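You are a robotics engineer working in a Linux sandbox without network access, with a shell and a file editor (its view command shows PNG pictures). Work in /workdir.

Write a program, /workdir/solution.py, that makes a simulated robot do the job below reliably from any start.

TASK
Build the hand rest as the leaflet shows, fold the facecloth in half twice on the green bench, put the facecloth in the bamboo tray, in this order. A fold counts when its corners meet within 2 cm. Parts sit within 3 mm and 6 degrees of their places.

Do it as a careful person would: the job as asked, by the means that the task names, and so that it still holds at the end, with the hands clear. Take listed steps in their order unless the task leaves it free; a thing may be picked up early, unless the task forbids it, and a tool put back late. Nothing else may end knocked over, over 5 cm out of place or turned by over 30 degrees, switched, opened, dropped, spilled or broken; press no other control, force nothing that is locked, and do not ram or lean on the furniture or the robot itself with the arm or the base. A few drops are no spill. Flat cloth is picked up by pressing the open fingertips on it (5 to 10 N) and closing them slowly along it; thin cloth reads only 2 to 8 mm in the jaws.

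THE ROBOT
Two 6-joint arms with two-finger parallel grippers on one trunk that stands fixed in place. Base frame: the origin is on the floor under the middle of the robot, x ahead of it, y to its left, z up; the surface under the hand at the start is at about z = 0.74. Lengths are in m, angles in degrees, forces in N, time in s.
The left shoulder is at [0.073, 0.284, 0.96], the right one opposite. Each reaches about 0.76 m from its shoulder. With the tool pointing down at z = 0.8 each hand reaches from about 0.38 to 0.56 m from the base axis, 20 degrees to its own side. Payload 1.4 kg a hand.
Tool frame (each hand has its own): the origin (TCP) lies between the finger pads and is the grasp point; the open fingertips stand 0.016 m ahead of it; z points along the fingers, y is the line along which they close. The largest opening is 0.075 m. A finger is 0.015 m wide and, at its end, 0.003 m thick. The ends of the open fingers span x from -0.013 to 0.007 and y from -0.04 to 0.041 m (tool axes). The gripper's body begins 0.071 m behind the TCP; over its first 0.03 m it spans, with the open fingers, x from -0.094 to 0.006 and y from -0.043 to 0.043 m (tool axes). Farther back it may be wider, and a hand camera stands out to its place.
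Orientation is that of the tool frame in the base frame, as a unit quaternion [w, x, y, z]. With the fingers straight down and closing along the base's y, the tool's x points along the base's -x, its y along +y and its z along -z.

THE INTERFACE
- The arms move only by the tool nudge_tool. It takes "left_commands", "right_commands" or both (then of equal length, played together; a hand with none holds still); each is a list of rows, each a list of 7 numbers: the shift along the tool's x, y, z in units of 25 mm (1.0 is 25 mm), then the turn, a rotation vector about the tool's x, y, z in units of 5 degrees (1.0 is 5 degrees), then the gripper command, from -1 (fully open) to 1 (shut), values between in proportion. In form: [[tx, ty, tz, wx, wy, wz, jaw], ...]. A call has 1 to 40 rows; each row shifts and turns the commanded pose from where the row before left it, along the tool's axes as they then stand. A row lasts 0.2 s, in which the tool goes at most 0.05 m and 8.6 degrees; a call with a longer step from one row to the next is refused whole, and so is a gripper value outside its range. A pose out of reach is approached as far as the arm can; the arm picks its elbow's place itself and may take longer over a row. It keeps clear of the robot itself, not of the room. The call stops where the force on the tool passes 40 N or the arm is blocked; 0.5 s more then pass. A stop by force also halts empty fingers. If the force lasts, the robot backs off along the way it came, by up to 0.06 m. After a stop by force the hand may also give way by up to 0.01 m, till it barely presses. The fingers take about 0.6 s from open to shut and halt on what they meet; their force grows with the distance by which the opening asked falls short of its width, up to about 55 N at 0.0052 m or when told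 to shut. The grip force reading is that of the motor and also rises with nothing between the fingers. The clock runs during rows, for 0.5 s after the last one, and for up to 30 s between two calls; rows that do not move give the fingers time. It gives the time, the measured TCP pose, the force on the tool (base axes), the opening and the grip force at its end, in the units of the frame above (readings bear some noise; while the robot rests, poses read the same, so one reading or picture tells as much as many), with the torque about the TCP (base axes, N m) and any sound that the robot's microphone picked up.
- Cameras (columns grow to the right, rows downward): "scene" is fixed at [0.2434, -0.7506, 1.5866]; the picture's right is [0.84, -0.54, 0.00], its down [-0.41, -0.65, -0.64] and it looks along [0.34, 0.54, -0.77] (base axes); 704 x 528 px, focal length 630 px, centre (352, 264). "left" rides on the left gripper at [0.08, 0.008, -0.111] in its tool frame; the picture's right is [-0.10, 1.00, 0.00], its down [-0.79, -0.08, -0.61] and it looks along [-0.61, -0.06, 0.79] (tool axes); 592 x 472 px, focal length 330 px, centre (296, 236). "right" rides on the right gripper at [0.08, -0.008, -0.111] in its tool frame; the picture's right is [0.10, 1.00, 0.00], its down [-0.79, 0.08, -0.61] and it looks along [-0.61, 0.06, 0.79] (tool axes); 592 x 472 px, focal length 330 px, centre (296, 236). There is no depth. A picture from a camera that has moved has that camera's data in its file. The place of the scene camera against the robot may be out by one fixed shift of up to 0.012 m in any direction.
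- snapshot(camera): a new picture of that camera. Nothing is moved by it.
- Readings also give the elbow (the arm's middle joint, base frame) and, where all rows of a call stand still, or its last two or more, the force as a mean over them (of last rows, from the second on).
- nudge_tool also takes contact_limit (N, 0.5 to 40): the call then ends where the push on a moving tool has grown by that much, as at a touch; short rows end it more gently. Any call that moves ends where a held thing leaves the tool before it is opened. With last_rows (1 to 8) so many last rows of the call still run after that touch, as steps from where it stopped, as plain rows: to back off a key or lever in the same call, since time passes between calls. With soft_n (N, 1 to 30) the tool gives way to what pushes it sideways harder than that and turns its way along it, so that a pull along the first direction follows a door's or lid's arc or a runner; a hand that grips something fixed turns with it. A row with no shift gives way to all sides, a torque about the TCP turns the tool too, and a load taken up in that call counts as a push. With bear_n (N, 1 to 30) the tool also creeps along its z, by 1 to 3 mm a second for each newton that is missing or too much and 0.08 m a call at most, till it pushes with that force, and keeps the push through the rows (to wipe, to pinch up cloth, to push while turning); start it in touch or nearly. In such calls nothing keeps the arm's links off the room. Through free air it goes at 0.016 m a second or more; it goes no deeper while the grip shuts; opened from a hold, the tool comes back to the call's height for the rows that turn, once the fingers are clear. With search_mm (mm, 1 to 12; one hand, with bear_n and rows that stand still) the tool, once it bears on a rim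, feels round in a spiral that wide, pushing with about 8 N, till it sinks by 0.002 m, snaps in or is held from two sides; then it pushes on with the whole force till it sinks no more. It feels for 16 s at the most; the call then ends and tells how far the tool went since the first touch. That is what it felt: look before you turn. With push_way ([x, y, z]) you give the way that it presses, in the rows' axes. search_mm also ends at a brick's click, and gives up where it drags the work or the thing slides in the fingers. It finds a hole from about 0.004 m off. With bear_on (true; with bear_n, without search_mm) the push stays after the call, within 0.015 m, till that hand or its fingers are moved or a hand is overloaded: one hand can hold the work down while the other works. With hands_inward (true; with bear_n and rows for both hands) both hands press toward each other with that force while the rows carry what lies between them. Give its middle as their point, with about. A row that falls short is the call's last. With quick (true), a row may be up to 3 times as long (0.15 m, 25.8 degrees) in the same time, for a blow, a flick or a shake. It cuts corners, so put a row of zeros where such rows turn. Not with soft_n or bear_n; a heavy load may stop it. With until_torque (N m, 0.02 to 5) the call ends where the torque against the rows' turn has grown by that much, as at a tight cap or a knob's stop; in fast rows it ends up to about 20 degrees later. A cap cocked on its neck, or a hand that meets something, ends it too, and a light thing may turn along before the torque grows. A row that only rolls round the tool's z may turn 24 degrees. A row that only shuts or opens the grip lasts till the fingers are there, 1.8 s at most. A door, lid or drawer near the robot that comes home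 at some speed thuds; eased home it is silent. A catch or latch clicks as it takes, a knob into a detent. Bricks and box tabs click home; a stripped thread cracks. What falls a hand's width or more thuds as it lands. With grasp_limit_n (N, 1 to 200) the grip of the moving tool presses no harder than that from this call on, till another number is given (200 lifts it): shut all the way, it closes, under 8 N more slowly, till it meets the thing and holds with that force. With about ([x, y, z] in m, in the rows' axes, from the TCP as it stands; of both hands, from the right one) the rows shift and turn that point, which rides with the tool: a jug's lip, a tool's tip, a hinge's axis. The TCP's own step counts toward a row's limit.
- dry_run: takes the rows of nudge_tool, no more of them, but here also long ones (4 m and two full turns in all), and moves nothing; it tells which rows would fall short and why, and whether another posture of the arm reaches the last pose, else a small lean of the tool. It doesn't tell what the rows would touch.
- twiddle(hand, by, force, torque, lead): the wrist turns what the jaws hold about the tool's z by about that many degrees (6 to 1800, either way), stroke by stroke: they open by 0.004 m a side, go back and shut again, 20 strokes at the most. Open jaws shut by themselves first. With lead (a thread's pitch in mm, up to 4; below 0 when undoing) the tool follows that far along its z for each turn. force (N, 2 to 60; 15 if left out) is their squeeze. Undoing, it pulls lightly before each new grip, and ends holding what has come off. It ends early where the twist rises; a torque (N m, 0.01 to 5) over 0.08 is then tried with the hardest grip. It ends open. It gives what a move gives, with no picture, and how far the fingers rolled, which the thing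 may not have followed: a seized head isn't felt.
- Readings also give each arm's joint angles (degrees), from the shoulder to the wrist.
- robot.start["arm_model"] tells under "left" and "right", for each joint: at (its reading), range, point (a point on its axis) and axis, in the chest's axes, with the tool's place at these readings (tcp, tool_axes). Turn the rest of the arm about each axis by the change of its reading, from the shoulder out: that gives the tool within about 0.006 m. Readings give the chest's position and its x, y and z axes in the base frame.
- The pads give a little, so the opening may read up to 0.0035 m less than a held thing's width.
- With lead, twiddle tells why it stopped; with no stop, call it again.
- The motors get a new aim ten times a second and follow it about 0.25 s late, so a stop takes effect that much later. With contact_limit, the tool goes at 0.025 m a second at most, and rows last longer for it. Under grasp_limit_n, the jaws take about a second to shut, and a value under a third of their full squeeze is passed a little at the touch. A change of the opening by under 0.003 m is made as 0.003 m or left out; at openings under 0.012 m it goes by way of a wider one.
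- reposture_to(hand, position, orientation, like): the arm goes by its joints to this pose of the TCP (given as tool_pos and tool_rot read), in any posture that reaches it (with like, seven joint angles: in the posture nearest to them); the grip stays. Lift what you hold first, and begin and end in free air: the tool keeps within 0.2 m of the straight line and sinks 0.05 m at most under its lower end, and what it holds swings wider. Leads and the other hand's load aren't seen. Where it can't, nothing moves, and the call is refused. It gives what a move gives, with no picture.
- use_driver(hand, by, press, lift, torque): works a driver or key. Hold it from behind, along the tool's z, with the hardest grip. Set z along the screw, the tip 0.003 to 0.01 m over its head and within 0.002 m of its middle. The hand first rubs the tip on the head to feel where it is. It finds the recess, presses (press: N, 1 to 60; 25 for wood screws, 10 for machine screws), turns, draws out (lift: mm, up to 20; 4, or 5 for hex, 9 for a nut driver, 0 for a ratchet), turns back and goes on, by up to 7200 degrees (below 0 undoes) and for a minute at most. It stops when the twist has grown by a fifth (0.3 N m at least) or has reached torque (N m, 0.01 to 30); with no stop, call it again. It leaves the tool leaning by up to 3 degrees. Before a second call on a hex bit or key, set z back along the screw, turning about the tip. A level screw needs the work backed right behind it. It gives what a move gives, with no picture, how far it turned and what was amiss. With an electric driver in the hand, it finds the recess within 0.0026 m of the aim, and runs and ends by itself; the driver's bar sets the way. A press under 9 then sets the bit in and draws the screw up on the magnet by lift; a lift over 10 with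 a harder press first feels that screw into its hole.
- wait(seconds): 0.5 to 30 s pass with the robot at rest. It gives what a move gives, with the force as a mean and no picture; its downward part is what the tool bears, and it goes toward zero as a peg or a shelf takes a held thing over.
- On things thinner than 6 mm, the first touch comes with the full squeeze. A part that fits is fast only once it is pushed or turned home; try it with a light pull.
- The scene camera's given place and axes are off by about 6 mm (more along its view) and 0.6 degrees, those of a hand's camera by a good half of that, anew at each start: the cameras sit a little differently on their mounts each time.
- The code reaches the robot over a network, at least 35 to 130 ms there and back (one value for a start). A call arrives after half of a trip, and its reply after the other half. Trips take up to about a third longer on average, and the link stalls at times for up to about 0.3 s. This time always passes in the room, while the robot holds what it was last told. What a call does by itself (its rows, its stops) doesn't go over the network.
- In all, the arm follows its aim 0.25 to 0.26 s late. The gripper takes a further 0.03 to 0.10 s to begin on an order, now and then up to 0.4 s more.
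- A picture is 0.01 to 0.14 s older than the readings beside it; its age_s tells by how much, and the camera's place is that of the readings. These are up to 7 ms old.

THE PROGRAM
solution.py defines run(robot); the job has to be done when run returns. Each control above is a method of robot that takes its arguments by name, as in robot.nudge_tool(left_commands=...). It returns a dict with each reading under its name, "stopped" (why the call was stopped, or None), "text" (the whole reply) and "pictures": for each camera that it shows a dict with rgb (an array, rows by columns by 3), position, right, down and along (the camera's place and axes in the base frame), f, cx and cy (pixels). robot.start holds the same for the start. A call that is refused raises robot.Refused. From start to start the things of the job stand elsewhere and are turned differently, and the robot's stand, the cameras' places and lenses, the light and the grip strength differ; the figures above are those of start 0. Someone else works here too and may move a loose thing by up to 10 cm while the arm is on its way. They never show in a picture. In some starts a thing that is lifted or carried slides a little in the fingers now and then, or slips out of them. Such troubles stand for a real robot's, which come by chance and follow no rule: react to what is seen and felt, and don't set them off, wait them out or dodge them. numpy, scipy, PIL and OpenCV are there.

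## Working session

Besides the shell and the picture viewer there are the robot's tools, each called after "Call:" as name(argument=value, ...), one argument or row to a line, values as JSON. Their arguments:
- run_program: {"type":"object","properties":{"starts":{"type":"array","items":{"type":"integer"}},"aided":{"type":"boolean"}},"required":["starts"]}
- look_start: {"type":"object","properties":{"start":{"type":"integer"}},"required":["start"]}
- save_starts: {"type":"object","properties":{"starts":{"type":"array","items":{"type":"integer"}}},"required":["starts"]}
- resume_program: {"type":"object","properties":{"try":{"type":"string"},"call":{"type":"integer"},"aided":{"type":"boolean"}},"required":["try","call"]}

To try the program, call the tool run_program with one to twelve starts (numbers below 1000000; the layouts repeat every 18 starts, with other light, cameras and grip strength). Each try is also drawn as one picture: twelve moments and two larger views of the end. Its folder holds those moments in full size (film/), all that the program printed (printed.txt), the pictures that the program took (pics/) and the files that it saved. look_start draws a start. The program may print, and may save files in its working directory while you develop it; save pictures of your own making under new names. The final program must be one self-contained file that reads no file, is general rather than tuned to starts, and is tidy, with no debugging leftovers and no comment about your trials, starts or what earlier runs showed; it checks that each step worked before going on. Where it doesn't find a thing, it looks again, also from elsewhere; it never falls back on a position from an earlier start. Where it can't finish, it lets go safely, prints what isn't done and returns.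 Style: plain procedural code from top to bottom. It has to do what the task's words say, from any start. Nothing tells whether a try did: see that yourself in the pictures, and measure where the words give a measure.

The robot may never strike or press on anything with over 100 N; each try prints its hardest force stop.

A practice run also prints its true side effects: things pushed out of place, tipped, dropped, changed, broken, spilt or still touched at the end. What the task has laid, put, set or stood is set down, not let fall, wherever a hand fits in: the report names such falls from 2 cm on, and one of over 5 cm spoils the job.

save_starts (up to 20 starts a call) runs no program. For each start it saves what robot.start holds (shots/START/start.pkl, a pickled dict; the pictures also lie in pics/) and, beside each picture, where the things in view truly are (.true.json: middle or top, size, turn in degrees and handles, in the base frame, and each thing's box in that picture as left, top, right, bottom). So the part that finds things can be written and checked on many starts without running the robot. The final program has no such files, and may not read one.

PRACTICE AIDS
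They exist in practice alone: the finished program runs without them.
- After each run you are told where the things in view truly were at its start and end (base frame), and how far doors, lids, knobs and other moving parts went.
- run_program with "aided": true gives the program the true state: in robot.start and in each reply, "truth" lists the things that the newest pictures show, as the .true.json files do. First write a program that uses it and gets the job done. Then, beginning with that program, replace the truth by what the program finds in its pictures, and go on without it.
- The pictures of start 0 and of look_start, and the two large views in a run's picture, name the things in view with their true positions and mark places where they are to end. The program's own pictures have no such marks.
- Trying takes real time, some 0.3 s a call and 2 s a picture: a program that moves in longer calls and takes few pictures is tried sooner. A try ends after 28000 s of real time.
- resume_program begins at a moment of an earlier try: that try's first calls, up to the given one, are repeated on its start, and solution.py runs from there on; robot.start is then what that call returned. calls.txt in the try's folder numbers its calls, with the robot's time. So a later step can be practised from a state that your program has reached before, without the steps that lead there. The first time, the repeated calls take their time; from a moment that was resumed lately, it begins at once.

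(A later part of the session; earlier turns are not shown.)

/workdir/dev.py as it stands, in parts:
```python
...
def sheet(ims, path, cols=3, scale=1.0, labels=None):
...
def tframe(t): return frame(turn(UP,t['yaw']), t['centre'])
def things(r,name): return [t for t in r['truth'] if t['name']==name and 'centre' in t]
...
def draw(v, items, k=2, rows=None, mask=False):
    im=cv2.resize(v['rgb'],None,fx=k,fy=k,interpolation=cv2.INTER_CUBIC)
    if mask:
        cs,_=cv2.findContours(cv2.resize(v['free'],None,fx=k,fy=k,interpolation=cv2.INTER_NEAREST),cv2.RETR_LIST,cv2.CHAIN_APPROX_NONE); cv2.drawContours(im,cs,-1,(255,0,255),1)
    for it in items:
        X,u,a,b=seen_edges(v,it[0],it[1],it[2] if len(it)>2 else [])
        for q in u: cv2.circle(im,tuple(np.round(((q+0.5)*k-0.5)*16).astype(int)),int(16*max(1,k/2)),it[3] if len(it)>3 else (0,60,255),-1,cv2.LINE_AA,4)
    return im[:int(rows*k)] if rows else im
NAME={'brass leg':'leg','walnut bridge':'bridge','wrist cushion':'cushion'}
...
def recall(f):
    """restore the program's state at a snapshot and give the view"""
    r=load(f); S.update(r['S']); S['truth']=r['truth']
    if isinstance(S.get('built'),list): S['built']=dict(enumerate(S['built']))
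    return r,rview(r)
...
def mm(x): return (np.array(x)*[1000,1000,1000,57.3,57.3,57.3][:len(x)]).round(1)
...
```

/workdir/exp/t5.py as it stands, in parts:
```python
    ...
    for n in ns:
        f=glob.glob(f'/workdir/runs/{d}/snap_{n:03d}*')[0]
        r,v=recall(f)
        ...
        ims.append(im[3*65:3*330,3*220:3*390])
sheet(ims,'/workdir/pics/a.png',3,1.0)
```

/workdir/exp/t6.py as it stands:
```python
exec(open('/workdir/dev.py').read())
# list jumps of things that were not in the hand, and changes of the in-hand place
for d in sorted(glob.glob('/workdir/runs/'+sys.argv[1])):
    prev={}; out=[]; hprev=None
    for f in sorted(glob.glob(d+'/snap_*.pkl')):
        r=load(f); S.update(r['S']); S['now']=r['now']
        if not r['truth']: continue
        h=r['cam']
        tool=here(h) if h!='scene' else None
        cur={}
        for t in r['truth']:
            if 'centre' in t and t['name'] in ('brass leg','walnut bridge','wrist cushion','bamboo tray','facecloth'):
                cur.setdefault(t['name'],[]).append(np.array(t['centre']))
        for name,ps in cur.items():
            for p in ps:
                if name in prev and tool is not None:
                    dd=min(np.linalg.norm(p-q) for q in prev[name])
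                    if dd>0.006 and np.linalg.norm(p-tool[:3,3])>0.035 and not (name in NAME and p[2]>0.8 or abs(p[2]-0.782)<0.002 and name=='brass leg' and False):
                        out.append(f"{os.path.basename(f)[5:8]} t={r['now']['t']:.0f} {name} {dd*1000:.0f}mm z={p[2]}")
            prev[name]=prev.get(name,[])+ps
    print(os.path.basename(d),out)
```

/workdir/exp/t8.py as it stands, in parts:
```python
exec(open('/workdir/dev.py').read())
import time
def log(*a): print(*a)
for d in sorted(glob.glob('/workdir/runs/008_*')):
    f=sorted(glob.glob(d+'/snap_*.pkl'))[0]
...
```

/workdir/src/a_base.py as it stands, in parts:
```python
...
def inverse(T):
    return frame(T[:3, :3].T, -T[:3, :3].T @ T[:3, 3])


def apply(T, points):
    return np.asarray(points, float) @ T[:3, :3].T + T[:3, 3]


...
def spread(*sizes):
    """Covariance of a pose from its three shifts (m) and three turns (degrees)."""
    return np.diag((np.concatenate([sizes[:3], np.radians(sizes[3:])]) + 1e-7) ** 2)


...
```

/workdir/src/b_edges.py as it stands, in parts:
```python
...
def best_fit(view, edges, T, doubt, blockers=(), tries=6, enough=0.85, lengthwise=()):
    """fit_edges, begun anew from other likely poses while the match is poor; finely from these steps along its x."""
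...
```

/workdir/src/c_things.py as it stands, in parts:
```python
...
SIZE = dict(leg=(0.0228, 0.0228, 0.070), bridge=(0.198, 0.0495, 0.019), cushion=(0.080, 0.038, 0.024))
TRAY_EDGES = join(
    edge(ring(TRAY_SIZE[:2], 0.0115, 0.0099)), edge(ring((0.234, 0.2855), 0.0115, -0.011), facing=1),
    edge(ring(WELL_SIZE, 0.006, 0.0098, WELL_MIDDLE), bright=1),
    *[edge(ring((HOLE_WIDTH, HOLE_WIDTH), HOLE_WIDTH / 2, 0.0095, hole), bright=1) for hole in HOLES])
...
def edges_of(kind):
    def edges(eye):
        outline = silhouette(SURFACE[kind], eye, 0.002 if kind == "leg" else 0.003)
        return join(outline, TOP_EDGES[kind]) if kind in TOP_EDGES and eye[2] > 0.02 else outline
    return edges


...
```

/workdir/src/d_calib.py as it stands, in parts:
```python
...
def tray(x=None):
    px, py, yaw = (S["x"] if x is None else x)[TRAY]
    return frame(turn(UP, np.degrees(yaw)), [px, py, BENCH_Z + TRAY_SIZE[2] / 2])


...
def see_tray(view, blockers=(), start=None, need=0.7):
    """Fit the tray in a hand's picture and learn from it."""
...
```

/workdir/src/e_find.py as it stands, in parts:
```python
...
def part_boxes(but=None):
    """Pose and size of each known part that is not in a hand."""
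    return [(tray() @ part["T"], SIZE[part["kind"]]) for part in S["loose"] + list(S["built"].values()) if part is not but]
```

Call:
run_program(
  starts=[18,19,20,22,23,24,25,27,28,29,30,33],
  aided=true,
)

```text
start 18: the program ran to its end; ended at 252 s after 167 calls; force stops 0; side effects: none; picture: runs/009_start18/film.png
truly, at the start (base frame, m): walnut bridge middle [0.446, -0.419, 0.756], turned 155.0 degrees; brass leg middle [0.553, -0.315, 0.782], turned -26.0 degrees; brass leg middle [0.472, -0.275, 0.782], turned -26.0 degrees; wrist cushion middle [0.531, -0.375, 0.759], turned 152.0 degrees; wrist cushion middle [0.429, -0.325, 0.759], turned 156.0 degrees; facecloth middle [0.479, 0.192, 0.755], its own corners [[0.428, 0.248, 0.743], [0.363, 0.136, 0.752], [0.596, 0.139, 0.743], [0.561, 0.337, 0.746]], 48% lying open; green bench top [0.577, -0.053, 0.74], turned -90.0 degrees; bamboo tray top [0.471, -0.369, 0.747], turned 154.0 degrees; bamboo tray middle [0.457, -0.397, 0.751], turned 154.0 degrees
truly, at the end (base frame, m): walnut bridge middle [0.409, -0.497, 0.816], turned 154.0 degrees; brass leg middle [0.472, -0.528, 0.782], turned 17.0 degrees; wrist cushion middle [0.364, -0.475, 0.832], turned 153.0 degrees; wrist cushion middle [0.455, -0.52, 0.832], turned 154.0 degrees; facecloth middle [0.479, 0.192, 0.755], its own corners [[0.428, 0.248, 0.743], [0.363, 0.136, 0.752], [0.596, 0.139, 0.743], [0.561, 0.337, 0.746]], 48% lying open; green bench top [0.577, -0.053, 0.74], turned -90.0 degrees; bamboo tray top [0.471, -0.369, 0.747], turned 154.0 degrees; bamboo tray middle [0.457, -0.397, 0.751], turned 154.0 degrees; hand rest leaflet middle [0.779, -0.225, 0.873], turned -81.0 degrees
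[[([69.5, 110.7, 31.0], -78, 0), ([-70.9, 111.2, 31.0], 43, 0)], [([-0.7, 110.9, 65.0], 0, 0)], [([49.4, 110.9, 81.0], -1, 0), ([-52.1, 111.4, 81.0], 0, 0)]] 251.6

start 19: the program crashed; ended at 448 s after 360 calls; force stops 0; side effects: none; picture: runs/009_start19/film.png
truly, at the start (base frame, m): walnut bridge middle [0.42, -0.159, 0.756], turned 22.0 degrees; brass leg middle [0.424, -0.308, 0.782], turned -159.0 degrees; brass leg middle [0.508, -0.276, 0.782], turned -159.0 degrees; wrist cushion middle [0.394, -0.251, 0.759], turned 19.0 degrees; wrist cushion middle [0.501, -0.21, 0.759], turned 23.0 degrees; facecloth middle [0.492, 0.267, 0.756], its own corners [[0.464, 0.291, 0.743], [0.378, 0.243, 0.75], [0.595, 0.233, 0.743], [0.546, 0.401, 0.745]], 43% lying open; green bench top [0.527, 0.047, 0.74], turned -90.0 degrees; bamboo tray top [0.44, -0.211, 0.747], turned 21.0 degrees; bamboo tray middle [0.429, -0.182, 0.751], turned 21.0 degrees
truly, at the end (base frame, m): walnut bridge middle [0.388, -0.078, 0.816], turned 21.0 degrees; brass leg middle [0.323, -0.104, 0.782], turned 126.0 degrees; brass leg middle [0.454, -0.053, 0.782], turned -137.0 degrees; wrist cushion middle [0.34, -0.097, 0.832], turned 21.0 degrees; wrist cushion middle [0.431, -0.062, 0.835], turned 21.0 degrees; facecloth middle [0.492, 0.267, 0.756], its own corners [[0.464, 0.291, 0.743], [0.378, 0.243, 0.75], [0.595, 0.233, 0.743], [0.546, 0.401, 0.745]], 43% lying open; green bench top [0.527, 0.047, 0.74], turned -90.0 degrees; bamboo tray top [0.44, -0.211, 0.747], turned 21.0 degrees; bamboo tray middle [0.429, -0.182, 0.751], turned 21.0 degrees; hand rest leaflet middle [0.754, -0.126, 0.873], turned -86.0 degrees
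Traceback (most recent call last):
  File "solution.py", line 1293, in run
    build_hand_rest(hand)
    ~~~~~~~~~~~~~~~^^^^^^
  File "solution.py", line 1212, in build_hand_rest
    raise Unfinished("the hand rest is not complete")
<run_path>.Unfinished: the hand rest is not complete

start 20: the program ran to its end; ended at 224 s after 139 calls; force stops 0; side effects: none; picture: runs/009_start20/film.png
truly, at the start (base frame, m): walnut bridge middle [0.461, -0.262, 0.756], turned 87.0 degrees; brass leg middle [0.598, -0.322, 0.782], turned -94.0 degrees; brass leg middle [0.605, -0.232, 0.782], turned -94.0 degrees; wrist cushion middle [0.534, -0.324, 0.759], turned 84.0 degrees; wrist cushion middle [0.542, -0.211, 0.759], turned 88.0 degrees; facecloth middle [0.556, 0.329, 0.754], its own corners [[0.496, 0.405, 0.743], [0.434, 0.289, 0.753], [0.672, 0.252, 0.743], [0.67, 0.454, 0.746]], 51% lying open; green bench top [0.627, 0.097, 0.74], turned -90.0 degrees; bamboo tray top [0.517, -0.266, 0.747], turned 86.0 degrees; bamboo tray middle [0.486, -0.264, 0.751], turned 86.0 degrees
truly, at the end (base frame, m): walnut bridge middle [0.375, -0.257, 0.816], turned 86.0 degrees; brass leg middle [0.371, -0.326, 0.782], turned -109.0 degrees; brass leg middle [0.38, -0.186, 0.782], turned -109.0 degrees; wrist cushion middle [0.371, -0.308, 0.832], turned -94.0 degrees; wrist cushion middle [0.378, -0.205, 0.832], turned -94.0 degrees; facecloth middle [0.556, 0.329, 0.754], its own corners [[0.496, 0.405, 0.743], [0.434, 0.289, 0.753], [0.672, 0.252, 0.743], [0.67, 0.454, 0.746]], 51% lying open; green bench top [0.627, 0.097, 0.74], turned -90.0 degrees; bamboo tray top [0.517, -0.266, 0.747], turned 86.0 degrees; bamboo tray middle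 [0.487, -0.264, 0.751], turned 86.0 degrees
[[([-69.9, 111.4, 31.0], -15, 0), ([70.3, 112.2, 31.0], -15, 0)], [([-0.8, 112.2, 65.0], 0, 0)], [([-52.0, 112.6, 81.0], 0, 0), ([51.3, 112.9, 81.0], 0, 0)]] 223.6

start 22: the program crashed; ended at 426 s after 330 calls; force stops 0; side effects: none; picture: runs/009_start22/film.png
truly, at the start (base frame, m): walnut bridge middle [0.353, -0.201, 0.756], turned 8.0 degrees; brass leg middle [0.321, -0.347, 0.782], turned -173.0 degrees; brass leg middle [0.41, -0.337, 0.782], turned -173.0 degrees; wrist cushion middle [0.306, -0.285, 0.759], turned 5.0 degrees; wrist cushion middle [0.419, -0.271, 0.759], turned 9.0 degrees; facecloth middle [0.444, 0.223, 0.755], its own corners [[0.404, 0.282, 0.743], [0.324, 0.183, 0.752], [0.549, 0.159, 0.743], [0.55, 0.353, 0.746]], 48% lying open; green bench top [0.527, 0.047, 0.74], turned -90.0 degrees; bamboo tray top [0.36, -0.257, 0.747], turned 7.0 degrees; bamboo tray middle [0.356, -0.226, 0.751], turned 7.0 degrees
truly, at the end (base frame, m): walnut bridge middle [0.343, -0.116, 0.816], turned 7.0 degrees; brass leg middle [0.273, -0.124, 0.782], turned -129.0 degrees; brass leg middle [0.413, -0.107, 0.782], turned 111.0 degrees; wrist cushion middle [0.288, -0.123, 0.835], turned 7.0 degrees; wrist cushion middle [0.419, -0.271, 0.759], turned 9.0 degrees; facecloth middle [0.444, 0.223, 0.755], its own corners [[0.404, 0.282, 0.743], [0.324, 0.183, 0.752], [0.549, 0.159, 0.743], [0.55, 0.353, 0.746]], 48% lying open; green bench top [0.527, 0.047, 0.74], turned -90.0 degrees; bamboo tray top [0.36, -0.257, 0.747], turned 7.0 degrees; bamboo tray middle [0.356, -0.226, 0.751], turned 7.0 degrees; hand rest leaflet middle [0.729, -0.116, 0.873],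 turned -84.0 degrees
Traceback (most recent call last):
  File "solution.py", line 1293, in run
    build_hand_rest(hand)
    ~~~~~~~~~~~~~~~^^^^^^
  File "solution.py", line 1212, in build_hand_rest
    raise Unfinished("the hand rest is not complete")
<run_path>.Unfinished: the hand rest is not complete

start 23: the program crashed; ended at 372 s after 215 calls; force stops 0; side effects: none; picture: runs/009_start23/film.png
truly, at the start (base frame, m): walnut bridge middle [0.429, -0.225, 0.756], turned -25.0 degrees; brass leg middle [0.322, -0.329, 0.782], turned 154.0 degrees; brass leg middle [0.403, -0.369, 0.782], turned 154.0 degrees; wrist cushion middle [0.344, -0.269, 0.759], turned -28.0 degrees; wrist cushion middle [0.446, -0.319, 0.759], turned -24.0 degrees; facecloth middle [0.455, 0.301, 0.755], its own corners [[0.412, 0.362, 0.743], [0.335, 0.263, 0.753], [0.56, 0.239, 0.743], [0.562, 0.43, 0.746]], 49% lying open; green bench top [0.577, 0.097, 0.74], turned -90.0 degrees; bamboo tray top [0.404, -0.275, 0.747], turned -26.0 degrees; bamboo tray middle [0.417, -0.247, 0.751], turned -26.0 degrees
truly, at the end (base frame, m): walnut bridge middle [0.403, -0.266, 0.78], turned 25.0 degrees; brass leg middle [0.316, -0.242, 0.782], turned -136.0 degrees; brass leg middle [0.45, -0.2, 0.782], turned -161.0 degrees; wrist cushion middle [0.38, -0.292, 0.759], turned 24.0 degrees; wrist cushion middle [0.466, -0.257, 0.759], turned 19.0 degrees; facecloth middle [0.455, 0.301, 0.755], its own corners [[0.412, 0.362, 0.743], [0.335, 0.263, 0.753], [0.56, 0.239, 0.743], [0.562, 0.43, 0.746]], 49% lying open; green bench top [0.577, 0.097, 0.74], turned -90.0 degrees; bamboo tray top [0.426, -0.356, 0.747], turned 18.0 degrees; bamboo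 tray middle [0.417, -0.327, 0.751], turned 18.0 degrees
Traceback (most recent call last):
  File "solution.py", line 1293, in run
    build_hand_rest(hand)
    ~~~~~~~~~~~~~~~^^^^^^
  File "solution.py", line 1212, in build_hand_rest
    raise Unfinished("the hand rest is not complete")
<run_path>.Unfinished: the hand rest is not complete

start 24: the program ran to its end; ended at 366 s after 252 calls; force stops 0; side effects: none; picture: runs/009_start24/film.png
truly, at the start (base frame, m): walnut bridge middle [0.391, -0.43, 0.756], turned 73.0 degrees; brass leg middle [0.51, -0.521, 0.782], turned -108.0 degrees; brass leg middle [0.537, -0.435, 0.782], turned -108.0 degrees; wrist cushion middle [0.447, -0.508, 0.759], turned 70.0 degrees; wrist cushion middle [0.481, -0.399, 0.759], turned 74.0 degrees; facecloth middle [0.457, 0.2, 0.755], its own corners [[0.395, 0.234, 0.743], [0.362, 0.113, 0.755], [0.58, 0.188, 0.743], [0.479, 0.362, 0.746]], 48% lying open; green bench top [0.527, -0.053, 0.74], turned -90.0 degrees; bamboo tray top [0.444, -0.447, 0.747], turned 72.0 degrees; bamboo tray middle [0.415, -0.438, 0.751], turned 72.0 degrees
truly, at the end (base frame, m): walnut bridge middle [0.309, -0.403, 0.816], turned -108.0 degrees; brass leg middle [0.331, -0.337, 0.782], turned 130.0 degrees; brass leg middle [0.288, -0.47, 0.782], turned -50.0 degrees; wrist cushion middle [0.293, -0.449, 0.835], turned -108.0 degrees; wrist cushion middle [0.324, -0.355, 0.832], turned 72.0 degrees; facecloth middle [0.457, 0.2, 0.755], its own corners [[0.395, 0.234, 0.743], [0.362, 0.113, 0.755], [0.58, 0.188, 0.743], [0.479, 0.362, 0.746]], 48% lying open; green bench top [0.527, -0.053, 0.74], turned -90.0 degrees; bamboo tray top [0.444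, -0.447, 0.747], turned 72.0 degrees; bamboo tray middle [0.415, -0.438, 0.751], turned 72.0 degrees
[[([70.1, 111.1, 31.0], 58, 0), ([-69.7, 110.9, 31.0], 58, 0)], [([0.5, 111.6, 65.0], 0, 0)], [([-48.2, 112.6, 84.0], 0, 4), ([50.8, 112.2, 81.0], 0, 0)]] 365.8

start 25: the program crashed; ended at 284 s after 169 calls; force stops 0; side effects: none; picture: runs/009_start25/film.png
truly, at the start (base frame, m): walnut bridge middle [0.403, -0.263, 0.756], turned -132.0 degrees; brass leg middle [0.334, -0.13, 0.782], turned 47.0 degrees; brass leg middle [0.273, -0.196, 0.782], turned 47.0 degrees; wrist cushion middle [0.386, -0.169, 0.759], turned -135.0 degrees; wrist cushion middle [0.308, -0.252, 0.759], turned -131.0 degrees; facecloth middle [0.491, 0.147, 0.755], its own corners [[0.393, 0.202, 0.743], [0.39, 0.068, 0.754], [0.618, 0.127, 0.743], [0.521, 0.304, 0.745]], 50% lying open; green bench top [0.528, -0.053, 0.74], turned -90.0 degrees; bamboo tray top [0.362, -0.225, 0.747], turned -133.0 degrees; bamboo tray middle [0.384, -0.246, 0.751], turned -133.0 degrees
truly, at the end (base frame, m): walnut bridge middle [0.393, -0.239, 0.766], turned 99.0 degrees; brass leg middle [0.373, -0.373, 0.782], turned 69.0 degrees; brass leg middle [0.484, -0.287, 0.782], turned 37.0 degrees; wrist cushion middle [0.475, -0.398, 0.759], turned 178.0 degrees; wrist cushion middle [0.4, -0.288, 0.786], turned 99.0 degrees; facecloth middle [0.491, 0.147, 0.755], its own corners [[0.393, 0.202, 0.743], [0.39, 0.068, 0.754], [0.618, 0.127, 0.743], [0.521, 0.304, 0.745]], 50% lying open; green bench top [0.528, -0.053, 0.74], turned -90.0 degrees; bamboo tray top [0.342, -0.217, 0.747], turned -143.0 degrees; bamboo tray middle [0.361, -0.242, 0.751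], turned -143.0 degrees; hand rest leaflet middle [0.725, -0.24, 0.873], turned -88.0 degrees
Traceback (most recent call last):
  File "solution.py", line 1293, in run
    build_hand_rest(hand)
    ~~~~~~~~~~~~~~~^^^^^^
  File "solution.py", line 1212, in build_hand_rest
    raise Unfinished("the hand rest is not complete")
<run_path>.Unfinished: the hand rest is not complete

start 27: the program crashed; ended at 457 s after 337 calls; force stops 0; side effects: none; picture: runs/009_start27/film.png
truly, at the start (base frame, m): walnut bridge middle [0.426, -0.334, 0.756], turned -162.0 degrees; brass leg middle [0.431, -0.185, 0.782], turned 17.0 degrees; brass leg middle [0.345, -0.212, 0.782], turned 17.0 degrees; wrist cushion middle [0.457, -0.244, 0.759], turned -165.0 degrees; wrist cushion middle [0.348, -0.278, 0.759], turned -161.0 degrees; facecloth middle [0.443, 0.22, 0.755], its own corners [[0.371, 0.255, 0.743], [0.347, 0.139, 0.753], [0.578, 0.213, 0.743], [0.466, 0.386, 0.745]], 47% lying open; green bench top [0.528, -0.003, 0.74], turned -90.0 degrees; bamboo tray top [0.409, -0.281, 0.747], turned -163.0 degrees; bamboo tray middle [0.418, -0.31, 0.751], turned -163.0 degrees; hand rest leaflet middle [0.736, -0.192, 0.873], turned -89.0 degrees
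truly, at the end (base frame, m): walnut bridge middle [0.338, -0.4, 0.765], turned -168.0 degrees; brass leg middle [0.274, -0.344, 0.782], turned 148.0 degrees; brass leg middle [0.41, -0.313, 0.782], turned 13.0 degrees; wrist cushion middle [0.365, -0.323, 0.813], turned 0.0 degrees; wrist cushion middle [0.359, -0.325, 0.774], turned -166.0 degrees; facecloth middle [0.443, 0.22, 0.755], its own corners [[0.371, 0.255, 0.743], [0.347, 0.139, 0.753], [0.578, 0.213, 0.743], [0.466, 0.386, 0.745]], 47% lying open; green bench top [0.528, -0.003, 0.74], turned -90.0 degrees; bamboo tray top [0.31, -0.19, 0.747], turned -167.0 degrees; bamboo tray middle [0.317, -0.22, 0.751], turned -167.0 degrees
Traceback (most recent call last):
  File "solution.py", line 1293, in run
    build_hand_rest(hand)
    ~~~~~~~~~~~~~~~^^^^^^
  File "solution.py", line 1212, in build_hand_rest
    raise Unfinished("the hand rest is not complete")
<run_path>.Unfinished: the hand rest is not complete

start 28: the program ran to its end; ended at 164 s after 115 calls; force stops 0; side effects: none; picture: runs/009_start28/film.png
truly, at the start (base frame, m): walnut bridge middle [0.435, -0.245, 0.756], turned 166.0 degrees; brass leg middle [0.521, -0.122, 0.782], turned -15.0 degrees; brass leg middle [0.434, -0.098, 0.782], turned -15.0 degrees; wrist cushion middle [0.511, -0.186, 0.759], turned 163.0 degrees; wrist cushion middle [0.401, -0.156, 0.759], turned 167.0 degrees; facecloth middle [0.57, 0.23, 0.756], its own corners [[0.535, 0.302, 0.743], [0.443, 0.211, 0.754], [0.668, 0.152, 0.743], [0.678, 0.354, 0.745]], 48% lying open; green bench top [0.627, -0.003, 0.74], turned -90.0 degrees; bamboo tray top [0.45, -0.191, 0.747], turned 165.0 degrees; bamboo tray middle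 [0.442, -0.221, 0.751], turned 165.0 degrees
truly, at the end (base frame, m): walnut bridge middle [0.412, -0.328, 0.816], turned 165.0 degrees; brass leg middle [0.345, -0.31, 0.782], turned -75.0 degrees; brass leg middle [0.48, -0.346, 0.782], turned 45.0 degrees; wrist cushion middle [0.362, -0.315, 0.832], turned 165.0 degrees; wrist cushion middle [0.459, -0.341, 0.835], turned 165.0 degrees; facecloth middle [0.57, 0.23, 0.756], its own corners [[0.535, 0.302, 0.743], [0.443, 0.211, 0.754], [0.668, 0.152, 0.743], [0.678, 0.354, 0.745]], 48% lying open; green bench top [0.627, -0.003, 0.74], turned -90.0 degrees; bamboo tray top [0.45, -0.191, 0.747], turned 165.0 degrees; bamboo tray middle [0.442, -0.221, 0.751], turned 165.0 degrees
[[([70.7, 111.1, 31.0], -60, 0), ([-69.1, 110.9, 31.0], 60, 0)], [([1.3, 111.1, 65.0], 0, 0)], [([52.9, 111.5, 81.0], 0, 0), ([-47.5, 111.5, 84.0], 0, 4)]] 163.6

start 29: the program crashed; ended at 525 s after 396 calls; force stops 1, the hardest at 40 N; side effects: rest leg is still touched; picture: runs/009_start29/film.png
truly, at the start (base frame, m): walnut bridge middle [0.304, -0.243, 0.756], turned 69.0 degrees; brass leg middle [0.417, -0.342, 0.782], turned -112.0 degrees; brass leg middle [0.45, -0.258, 0.782], turned -112.0 degrees; wrist cushion middle [0.355, -0.325, 0.759], turned 66.0 degrees; wrist cushion middle [0.397, -0.219, 0.759], turned 70.0 degrees; facecloth middle [0.372, 0.307, 0.755], its own corners [[0.302, 0.332, 0.743], [0.298, 0.205, 0.752], [0.494, 0.32, 0.743], [0.371, 0.47, 0.746]], 48% lying open; green bench top [0.477, 0.147, 0.74], turned -90.0 degrees; bamboo tray top [0.356, -0.264, 0.747], turned 68.0 degrees; bamboo tray middle [0.327, -0.253, 0.751], turned 68.0 degrees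; hand rest leaflet middle [0.689, 0.003, 0.873], turned -95.0 degrees
truly, at the end (base frame, m): walnut bridge middle [0.304, -0.243, 0.756], turned 69.0 degrees; brass leg middle [0.187, -0.281, 0.79], turned -79.0 degrees; brass leg middle [0.229, -0.274, 0.797], turned -85.0 degrees; wrist cushion middle [0.355, -0.325, 0.759], turned 66.0 degrees; wrist cushion middle [0.397, -0.219, 0.759], turned 70.0 degrees; facecloth middle [0.372, 0.307, 0.755], its own corners [[0.302, 0.332, 0.743], [0.298, 0.205, 0.752], [0.494, 0.32, 0.743], [0.371, 0.47, 0.746]], 48% lying open; green bench top [0.477, 0.147, 0.74], turned -90.0 degrees; bamboo tray top [0.356, -0.264, 0.747], turned 68.0 degrees; bamboo tray middle [0.328, -0.253, 0.751], turned 68.0 degrees
Traceback (most recent call last):
  File "solution.py", line 1293, in run
    build_hand_rest(hand)
    ~~~~~~~~~~~~~~~^^^^^^
  File "solution.py", line 1212, in build_hand_rest
    raise Unfinished("the hand rest is not complete")
<run_path>.Unfinished: the hand rest is not complete

start 30: the program ran to its end; ended at 391 s after 260 calls; force stops 0; side effects: none; picture: runs/009_start30/film.png
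truly, at the start (base frame, m): walnut bridge middle [0.535, -0.262, 0.756], turned 1.0 degrees; brass leg middle [0.486, -0.403, 0.782], turned -180.0 degrees; brass leg middle [0.576, -0.403, 0.782], turned -180.0 degrees; wrist cushion middle [0.478, -0.339, 0.759], turned -2.0 degrees; wrist cushion middle [0.592, -0.339, 0.759], turned 2.0 degrees; facecloth middle [0.592, 0.169, 0.756], its own corners [[0.55, 0.234, 0.743], [0.471, 0.131, 0.751], [0.702, 0.104, 0.743], [0.695, 0.296, 0.746]], 48% lying open; green bench top [0.627, -0.003, 0.74], turned -90.0 degrees; bamboo tray top [0.535, -0.318, 0.747], turned 0.0 degrees; bamboo tray middle [0.535, -0.287, 0.751], turned 0.0 degrees
truly, at the end (base frame, m): walnut bridge middle [0.532, -0.175, 0.816], turned 1.0 degrees; brass leg middle [0.463, -0.177, 0.782], turned 101.0 degrees; brass leg middle [0.603, -0.175, 0.782], turned 142.0 degrees; wrist cushion middle [0.481, -0.177, 0.832], turned 1.0 degrees; wrist cushion middle [0.583, -0.175, 0.832], turned 1.0 degrees; facecloth middle [0.592, 0.169, 0.756], its own corners [[0.55, 0.234, 0.743], [0.471, 0.131, 0.751], [0.702, 0.104, 0.743], [0.695, 0.296, 0.746]], 48% lying open; green bench top [0.627, -0.003, 0.74], turned -90.0 degrees; bamboo tray top [0.535, -0.317, 0.747], turned 1.0 degrees; bamboo tray middle [0.534, -0.287, 0.751], turned 1.0 degrees; hand rest leaflet middle [0.867, -0.154, 0.873], turned -89.0 degrees
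[[([-69.1, 111.2, 31.0], -80, 0), ([70.9, 110.8, 31.0], -39, 180)], [([-0.0, 112.0, 65.0], 0, 0)], [([-51.1, 110.9, 81.0], 0, 0), ([50.9, 111.1, 81.0], 0, 0)]] 390.8

start 33: the program ran to its end; ended at 155 s after 105 calls; force stops 0; side effects: none; picture: runs/009_start33/film.png
truly, at the start (base frame, m): walnut bridge middle [0.342, -0.323, 0.756], turned -151.0 degrees; brass leg middle [0.321, -0.174, 0.782], turned 28.0 degrees; brass leg middle [0.241, -0.216, 0.782], turned 28.0 degrees; wrist cushion middle [0.357, -0.228, 0.759], turned -154.0 degrees; wrist cushion middle [0.256, -0.281, 0.759], turned -150.0 degrees; facecloth middle [0.472, 0.189, 0.756], its own corners [[0.416, 0.235, 0.743], [0.364, 0.121, 0.757], [0.588, 0.155, 0.743], [0.527, 0.345, 0.746]], 46% lying open; green bench top [0.477, -0.003, 0.74], turned -90.0 degrees; bamboo tray top [0.316, -0.273, 0.747], turned -152.0 degrees; bamboo tray middle [0.33, -0.3, 0.751], turned -152.0 degrees; hand rest leaflet middle [0.669, -0.084, 0.873], turned -91.0 degrees
truly, at the end (base frame, m): walnut bridge middle [0.382, -0.399, 0.816], turned -152.0 degrees; brass leg middle [0.32, -0.431, 0.782], turned 46.0 degrees; brass leg middle [0.444, -0.366, 0.782], turned 30.0 degrees; wrist cushion middle [0.337, -0.422, 0.832], turned -152.0 degrees; wrist cushion middle [0.424, -0.376, 0.835], turned -152.0 degrees; facecloth middle [0.472, 0.189, 0.756], its own corners [[0.416, 0.235, 0.743], [0.364, 0.121, 0.757], [0.588, 0.155, 0.743], [0.527, 0.345, 0.746]], 46% lying open; green bench top [0.477, -0.003, 0.74], turned -90.0 degrees; bamboo tray top [0.316, -0.273, 0.747], turned -152.0 degrees; bamboo tray middle [0.33, -0.3, 0.751], turned -152.0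 degrees; hand rest leaflet middle [0.669, -0.084, 0.873], turned -91.0 degrees
[[([70.3, 111.0, 31.0], 18, 0), ([-69.7, 111.8, 31.0], 2, 0)], [([0.6, 111.8, 65.0], 0, 0)], [([51.1, 111.0, 81.0], 0, 0), ([-47.3, 111.2, 84.0], 0, 4)]] 155.1
```

```bash
cd /workdir && python3 exp/t6.py '009_*' | cut -c1-420; grep -v "  tray" runs/009_start33/log.txt | cut -c1-230 | sed -n '1,200p' | awk 'NR<14 || /===== 3/{f=1} NR<14||g||/===== 3/{print} /===== 3/{g=1}'
```

```text
009_start18 ['007 t=46 brass leg 23mm z=0.782', '013 t=80 brass leg 25mm z=0.782']
009_start19 ['007 t=48 brass leg 22mm z=0.782', '013 t=74 brass leg 19mm z=0.782']
009_start20 ['010 t=75 brass leg 23mm z=0.782', '019 t=122 brass leg 25mm z=0.782']
009_start22 ['007 t=41 brass leg 23mm z=0.782', '010 t=57 brass leg 19mm z=0.782', '018 t=98 brass leg 19mm z=0.782']
009_start23 ['007 t=42 brass leg 22mm z=0.782', '013 t=71 brass leg 18mm z=0.782', '031 t=168 brass leg 83mm z=0.783', '031 t=168 bamboo tray 80mm z=0.751', '032 t=172 walnut bridge 54mm z=0.78', '032 t=172 wrist cushion 43mm z=0.759', '032 t=172 wrist cushion 65mm z=0.759']
009_start24 ['008 t=48 brass leg 25mm z=0.782', '018 t=102 brass leg 24mm z=0.782']
009_start25 ['007 t=42 brass leg 21mm z=0.782', '013 t=66 brass leg 23mm z=0.782', '025 t=126 walnut bridge 42mm z=0.793', '025 t=126 brass leg 43mm z=0.783', '025 t=126 wrist cushion 10mm z=0.759', '025 t=126 bamboo tray 21mm z=0.751', '026 t=129 walnut bridge 23mm z=0.794', '031 t=147 walnut bridge 27mm z=0.77', '031 t=147 wrist cushion 43mm z=0.791', '034 t=165 walnut bridge 28mm z=0.766', '034 t=165 wrist cushion
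009_start27 ['007 t=44 brass leg 23mm z=0.782', '013 t=76 brass leg 23mm z=0.782', '025 t=136 brass leg 130mm z=0.783', '025 t=136 wrist cushion 29mm z=0.759', '025 t=136 bamboo tray 60mm z=0.751', '026 t=140 walnut bridge 41mm z=0.795', '033 t=166 walnut bridge 24mm z=0.787', '033 t=166 wrist cushion 95mm z=0.765', '034 t=168 wrist cushion 18mm z=0.752', '072 t=331 brass leg 31mm z=0.783', '072 t=331 brass leg 71mm 
009_start28 ['007 t=46 brass leg 21mm z=0.782', '013 t=75 brass leg 24mm z=0.782']
009_start29 ['043 t=276 brass leg 41mm z=0.791']
009_start30 ['007 t=46 brass leg 26mm z=0.782', '013 t=84 brass leg 22mm z=0.797', '020 t=123 brass leg 7mm z=0.797', '027 t=159 brass leg 46mm z=0.774', '035 t=198 brass leg 13mm z=0.788', '045 t=258 brass leg 7mm z=0.782', '048 t=276 walnut bridge 11mm z=0.756']
009_start33 ['007 t=43 brass leg 27mm z=0.782', '013 t=67 brass leg 21mm z=0.782']
[  12.6] locate right 0.8885274529457092 388 [ 0.331  -0.3014  0.7571]
[  12.6]   loose [('l', [-50.7, -115.3, 30.8], 1.0), ('l', [38.9, -115.3, 30.9], 1.0), ('b', [-0.4, 24.9, 5.6], 1.0), ('c', [-57.1, -51.5, 7.9], 1.0), ('c', [55.6, -51.2, 7.4], 1.0)]
[  12.6] [[([-51.2, -115.5, 31.0], 0, 0), ([39.1, -116.0, 31.0], 0, 0)], [([0.2, 25.9, 5.0], 1, 0)], [([-57.6, -50.9, 8.0], -2, 0), ([56.4, -51.5, 8.0], 2, 0)]]
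[  12.6] ===== 0 leg right 8 [  38.9 -115.3   30.9] lean 0.0
[  19.5]   part 0.94 103 0.95 [-0.8 -0.4  0.   0.2 -0.1  0.1] err [ 0.7  0.5 -0. ]
[  22.8]   part 0.94 104 0.95 [ 0.  -0.1  0.3 -0.   0.1  0.1] err [0.7 0.6 0.2]
[  24.9] closed     r p=[ 0.2264 -0.2129  0.7956] err=[-0.4 -0.2  0.1] rot=[-0.1  0.   0.2] F=[0.5, 0.2, 0.0] open=0.0228 ff=57.1 stop=None
[  28.4]   hand [(0.96, 46, 1.91, [-0.1, -0.0, 0.1]), (0.92, 46, 1.88, [-1.2, 1.6, 1.4])]  err [-1.7  0.8 -3.4]
[  29.8]   hand [(0.96, 46, 1.92, [-0.1, -0.0, 0.1]), (0.95, 46, 1.9, [-1.0, 1.2, 1.1])]  err [-2.7  1.1 -4.3]
[  31.2]   hand [(0.94, 46, 1.89, [-0.1, -0.0, 0.0]), (0.92, 46, 1.87, [-0.8, 0.9, 0.9])]  err [-2.5  0.7 -3.7]
[  35.0]   over [ 0.6 -0.1 16.7 -0.1 -0.1 -0.1]
[  37.3] pressed    r p=[ 0.4372 -0.3596  0.7904] err=[ 0.7  0.6 14.2] rot=[-0.1 -0.2 -0.1] F=[-0.4, 0.0, 7.1] open=0.0228 ff=57.8 stop=None
[  37.3]   high -4.9 [ 2.1 -0.5 -4.9 -0.1 -0.7  0. ]
[  95.1] ===== 3 cushion right 10 [ 55.6 -51.2   7.4] lean 0.0
[  99.3]   part 0.69 98 0.65 [ 3.6  0.2  0.3 -0.  -0.   0.4] err [-4.4 -0.  -0.2]
[ 102.5]   part 0.79 98 0.72 [-4.4  0.2 -0.2  0.1  0.2 -0.2] err [-0.  -0.  -0.4]
[ 105.9] closed     r p=[ 0.2437 -0.2797  0.7697] err=[ 2.  -1.8 -4.3] rot=[ 0.8 -0.1 -0. ] F=[-0.3, 0.0, 0.6] open=0.033 ff=56.1 stop=None
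[ 109.1]   hand [(0.45, 62, 1.03, [0.6, 0.2, 0.0]), (0.84, 53, 1.35, [-0.5, 6.6, -11.8])] SLID err [-1.8  0.9 -7.4]
[ 109.1]   bridge 0.91 73 [ 1.   1.6  0.2 -0.   0.  -0. ] err [-0.5  0.8  0.2]
[ 110.9]   hand [(0.85, 53, 1.45, [-0.0, 0.0, -0.1]), (0.84, 51, 1.41, [0.2, 0.3, -1.6])]  err [-1.1 -1.5 -6.7]
[ 110.9]   bridge 0.87 49 [ 0.4  0.6  0.5 -0.   0.  -0. ] err [-1.1 -0.3  0.5]
[ 112.3]   hand [(0.84, 53, 1.42, [0.0, 0.0, -0.1]), (0.88, 53, 1.44, [0.2, 0.2, -1.1])]  err [-0.9 -0.8 -6.6]
[ 112.3]   bridge 0.88 49 [ 0.5  0.9  0.9 -0.  -0.   0. ] err [-1.   0.1  0.9]
[ 113.8]   over [ 0.1  0.2  9.4 -0.1  0.4 -0.1]
[ 115.7] pressed    r p=[ 0.4202 -0.3724  0.848 ] err=[ 3.8 -1.2 15.8] rot=[ 0.7 -1.  -0. ] F=[2.1, 0.9, 9.5] open=0.033 ff=55.5 stop=None
[ 115.7]   high -2.6 [ 1.6 -0.8 -2.6 -0.4 -0.1 -0. ]
[ 116.8] eased      r p=[ 0.4165 -0.3719  0.8503] err=[0. 0. 0.] rot=[0. 0. 0.] F=[-0.2, 0.9, 1.9] open=0.033 ff=55.3 stop=stopped in row 2 (right hand): the force on the tool changed by as much as was asked; the commanded pose no
[ 125.0]   bridge 0.91 225 [ 0.  -0.4  0.5 -0.  -0.   0.1] err [-0.5 -1.8  0.5]
[ 125.0]   sits 3 0.93 66 0.64 [ 1.6  0.6 -0.3 -0.  -1.6  1.5] off 2.1 [([-57.6, -50.9, 8.0], -2, 0), ([-47.3, 111.2, 84.0], 0, 4)]
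[ 125.0] ===== 4 cushion right 14 [-57.1 -51.5   7.9] lean 0.0
[ 129.2]   part 0.83 98 0.92 [ 0.7  0.8 -0.3  0.   0.1  0. ] err [-0.2 -1.4 -0.4]
[ 132.4]   part 0.84 98 0.93 [ 0.3  0.3 -0.4  0.   0.2  0.2] err [-0.5 -1.6 -0.8]
[ 134.3] closed     r p=[ 0.3456 -0.2263  0.7705] err=[ 3.2 -0.9 -1.8] rot=[ 0.7 -0.2  0. ] F=[0.2, -0.3, 1.4] open=0.033 ff=55.0 stop=None
[ 138.2]   hand [(0.53, 63, 1.0, [-0.3, -0.9, -0.0]), (0.91, 53, 1.45, [-2.0, 6.1, -11.8])] SLID err [-2.9 -2.3 -7.2]
[ 138.2]   bridge 0.91 74 [-0.  -0.5  0.3 -0.   0.   0.1] err [-0.6 -1.8  0.3]
[ 139.8]   hand [(0.83, 53, 1.29, [0.1, -0.2, -0.1]), (0.84, 60, 1.26, [-3.4, -1.0, -0.2])]  err [-1.7 -1.6 -6.1]
[ 139.8]   bridge 0.93 60 [-0.1 -0.7  0.3 -0.   0.1  0.1] err [-0.7 -2.   0.3]
[ 141.2]   hand [(0.89, 53, 1.37, [0.1, -0.1, -0.1]), (0.92, 52, 1.36, [0.4, 0.4, -3.2])]  err [-1.  -1.5 -6.4]
[ 141.2]   bridge 0.95 64 [-0.1 -0.5  0.3 -0.   0.1  0.1] err [-0.7 -1.8  0.3]
[ 145.2]   over [ 0.4 -0.6  8.1  0.   0.2 -0.1]
[ 147.2] pressed    r p=[ 0.3299 -0.4204  0.8489] err=[ 1.9 -0.1 14.8] rot=[ 0.7 -0.2  0.2] F=[-0.5, 0.0, 8.1] open=0.033 ff=55.3 stop=None
[ 147.2]   high -2.9 [-0.  -2.1 -2.9 -0.5 -0.2 -0.1]
[ 148.1] eased      r p=[ 0.327  -0.4205  0.8504] err=[0. 0. 0.] rot=[0. 0. 0.] F=[3.2, -0.8, -0.8] open=0.033 ff=55.3 stop=stopped in row 2 (right hand): the force on the tool changed by as much as was asked; the commanded pose n
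[ 155.1]   bridge 0.95 116 [-0.2 -0.3  0.2 -0.   0.1  0.2] err [-0.7 -1.6  0.2]
[ 155.1]   sits 3 0.93 70 0.67 [ 1.7  0.7 -0.4  0.  -1.7  1.5] off 2.1 [([51.1, 111.0, 81.0], 0, 0), ([-47.3, 111.2, 84.0], 0, 4)]
[ 155.1]   sits 4 0.98 77 0.85 [-0.8  0.1 -1.  -0.9  0.1  0.4] off 1.2 [([51.1, 111.0, 81.0], 0, 0), ([-47.3, 111.2, 84.0], 0, 4)]
```

```bash
cd /workdir && sed -n '1,22p' runs/009_start33/log.txt | cut -c1-160; cat > exp/t9.py <<'E'
exec(open('/workdir/dev.py').read())
d='/workdir/runs/'+sys.argv[1]; ims=[]
for n in map(int,sys.argv[3:]):
    f=glob.glob(f'{d}/snap_{n:03d}*')[0]
    r,v=recall(f); kind=sys.argv[2]; name=[k for k in NAME if NAME[k]==kind][0]
    t=things(r,'bamboo tray')[0]
    Ts=lambda: min((tray()@inverse(tframe(t))@tframe(p) for p in things(r,name)),key=lambda T:np.linalg.norm(T[:3,3]-v['tool'][:3,3]))
    T0=v['T'].copy()
    ft=see_tray(v,[(Ts(),SIZE[kind])]+part_boxes())
    T=Ts()
    fit=best_fit(v,edges_of(kind),T,spread(.003,.003,.003,.5,.5,1),lengthwise=(0,.5,-.5),enough=1)
    print(n,'tray',round(ft['share'],2),ft['count'],'cam moved',mm(v['T'][:3,3]-T0[:3,3]),'sd',mm(np.sqrt(np.diag(ft['doubt']))),'| part',round(fit['share'],2),mm(fit['T'][:3,3]-T[:3,3]),'true in tool',mm(apply(inverse(v['tool']),T[:3,3])),'fit in tool',mm(apply(inverse(v['tool']),fit['T'][:3,3])))
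    ims.append(draw(v,[(edges_of(kind),T),(TRAY_EDGES,tray(),[(T,SIZE[kind])]+part_boxes(),(255,0,0))],k=2,rows=345))
sheet(ims,'/workdir/pics/a.png',2,0.7)
E
python3 exp/t9.py 009_start33 leg 2 3 4 5 6
```

```text
[  12.6] locate right 0.8885274529457092 388 [ 0.331  -0.3014  0.7571]
[  12.6]   loose [('l', [-50.7, -115.3, 30.8], 1.0), ('l', [38.9, -115.3, 30.9], 1.0), ('b', [-0.4, 24.9, 5.6], 1.0), ('c', [-57.1, -51.5, 7.9], 1.0), ('c', [55
[  12.6] [[([-51.2, -115.5, 31.0], 0, 0), ([39.1, -116.0, 31.0], 0, 0)], [([0.2, 25.9, 5.0], 1, 0)], [([-57.6, -50.9, 8.0], -2, 0), ([56.4, -51.5, 8.0], 2, 0)]]
[  12.6] ===== 0 leg right 8 [  38.9 -115.3   30.9] lean 0.0
[  19.5]   tray 0.91 313
[  19.5]   part 0.94 103 0.95 [-0.8 -0.4  0.   0.2 -0.1  0.1] err [ 0.7  0.5 -0. ]
[  22.8]   tray 0.85 255
[  22.8]   part 0.94 104 0.95 [ 0.  -0.1  0.3 -0.   0.1  0.1] err [0.7 0.6 0.2]
[  24.9] closed     r p=[ 0.2264 -0.2129  0.7956] err=[-0.4 -0.2  0.1] rot=[-0.1  0.   0.2] F=[0.5, 0.2, 0.0] open=0.0228 ff=57.1 stop=None
[  28.4]   tray 0.9 95
[  28.4]   hand [(0.96, 46, 1.91, [-0.1, -0.0, 0.1]), (0.92, 46, 1.88, [-1.2, 1.6, 1.4])]  err [-1.7  0.8 -3.4]
[  29.8]   tray 0.89 94
[  29.8]   hand [(0.96, 46, 1.92, [-0.1, -0.0, 0.1]), (0.95, 46, 1.9, [-1.0, 1.2, 1.1])]  err [-2.7  1.1 -4.3]
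[  31.2]   tray 0.9 94
[  31.2]   hand [(0.94, 46, 1.89, [-0.1, -0.0, 0.0]), (0.92, 46, 1.87, [-0.8, 0.9, 0.9])]  err [-2.5  0.7 -3.7]
[  35.0]   over [ 0.6 -0.1 16.7 -0.1 -0.1 -0.1]
[  37.3] pressed    r p=[ 0.4372 -0.3596  0.7904] err=[ 0.7  0.6 14.2] rot=[-0.1 -0.2 -0.1] F=[-0.4, 0.0, 7.1] open=0.0228 ff=57.8 stop=None
[  37.3]   high -4.9 [ 2.1 -0.5 -4.9 -0.1 -0.7  0. ]
[  38.4] eased      r p=[ 0.4375 -0.3599  0.7918] err=[0. 0. 0.] rot=[0. 0. 0.] F=[1.7, 0.2, 1.1] open=0.0228 ff=57.2 stop=stopped in row 2 (right hand): the fo
[  43.4]   tray 0.94 195
[  43.4]   sits 0 0.89 68 0.99 [-0.4  0.6 -1.2  1.4 -0.4  0.2] off 0.7 [([-51.2, -115.5, 31.0], 0, 0), ([-69.7, 111.8, 31.0], 2, 0)]
[  43.4] ===== 1 leg right 12 [ -50.7 -115.3   30.8] lean 0.0
2 tray 0.91 313 cam moved [-7.3 -0.4  1.1] sd [0.1 0.1 0.3 0.1 0.2 0.1] | part 0.95 [-0.4 -0.7  0.3] true in tool [ 0.9  4.1 69.2] fit in tool [ 0.9  3.3 68.9]
3 tray 0.85 255 cam moved [ 2.3  2.1 -1.3] sd [0.1 0.1 0.3 0.2 0.2 0.1] | part 0.96 [-0.6 -0.7  0.7] true in tool [-1.9  0.8 13.6] fit in tool [-1.8 -0.1 12.9]
4 tray 0.85 97 cam moved [ 2.2  2.2 -2.6] sd [0.5 0.3 0.9 0.3 0.3 0.2] | part 0.98 [ 0.1  2.2 -0.6] true in tool [-3.8 -2.  13.4] fit in tool [-2.9 -0.1 14. ]
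5 tray 0.9 95 cam moved [ 0.4  0.5 -0.3] sd [0.5 0.3 0.8 0.3 0.3 0.2] | part 0.92 [ 2.1  0.7 -3.4] true in tool [ 0.2 -1.9  8.9] fit in tool [-1.3 -0.2 12.2]
6 tray 0.9 93 cam moved [ 0.1  0.1 -0.1] sd [0.5 0.2 0.8 0.3 0.3 0.2] | part 0.9 [ 1.8  1.  -2.8] true in tool [-0.3 -1.9  9.4] fit in tool [-1.3 -0.1 12.2]
```

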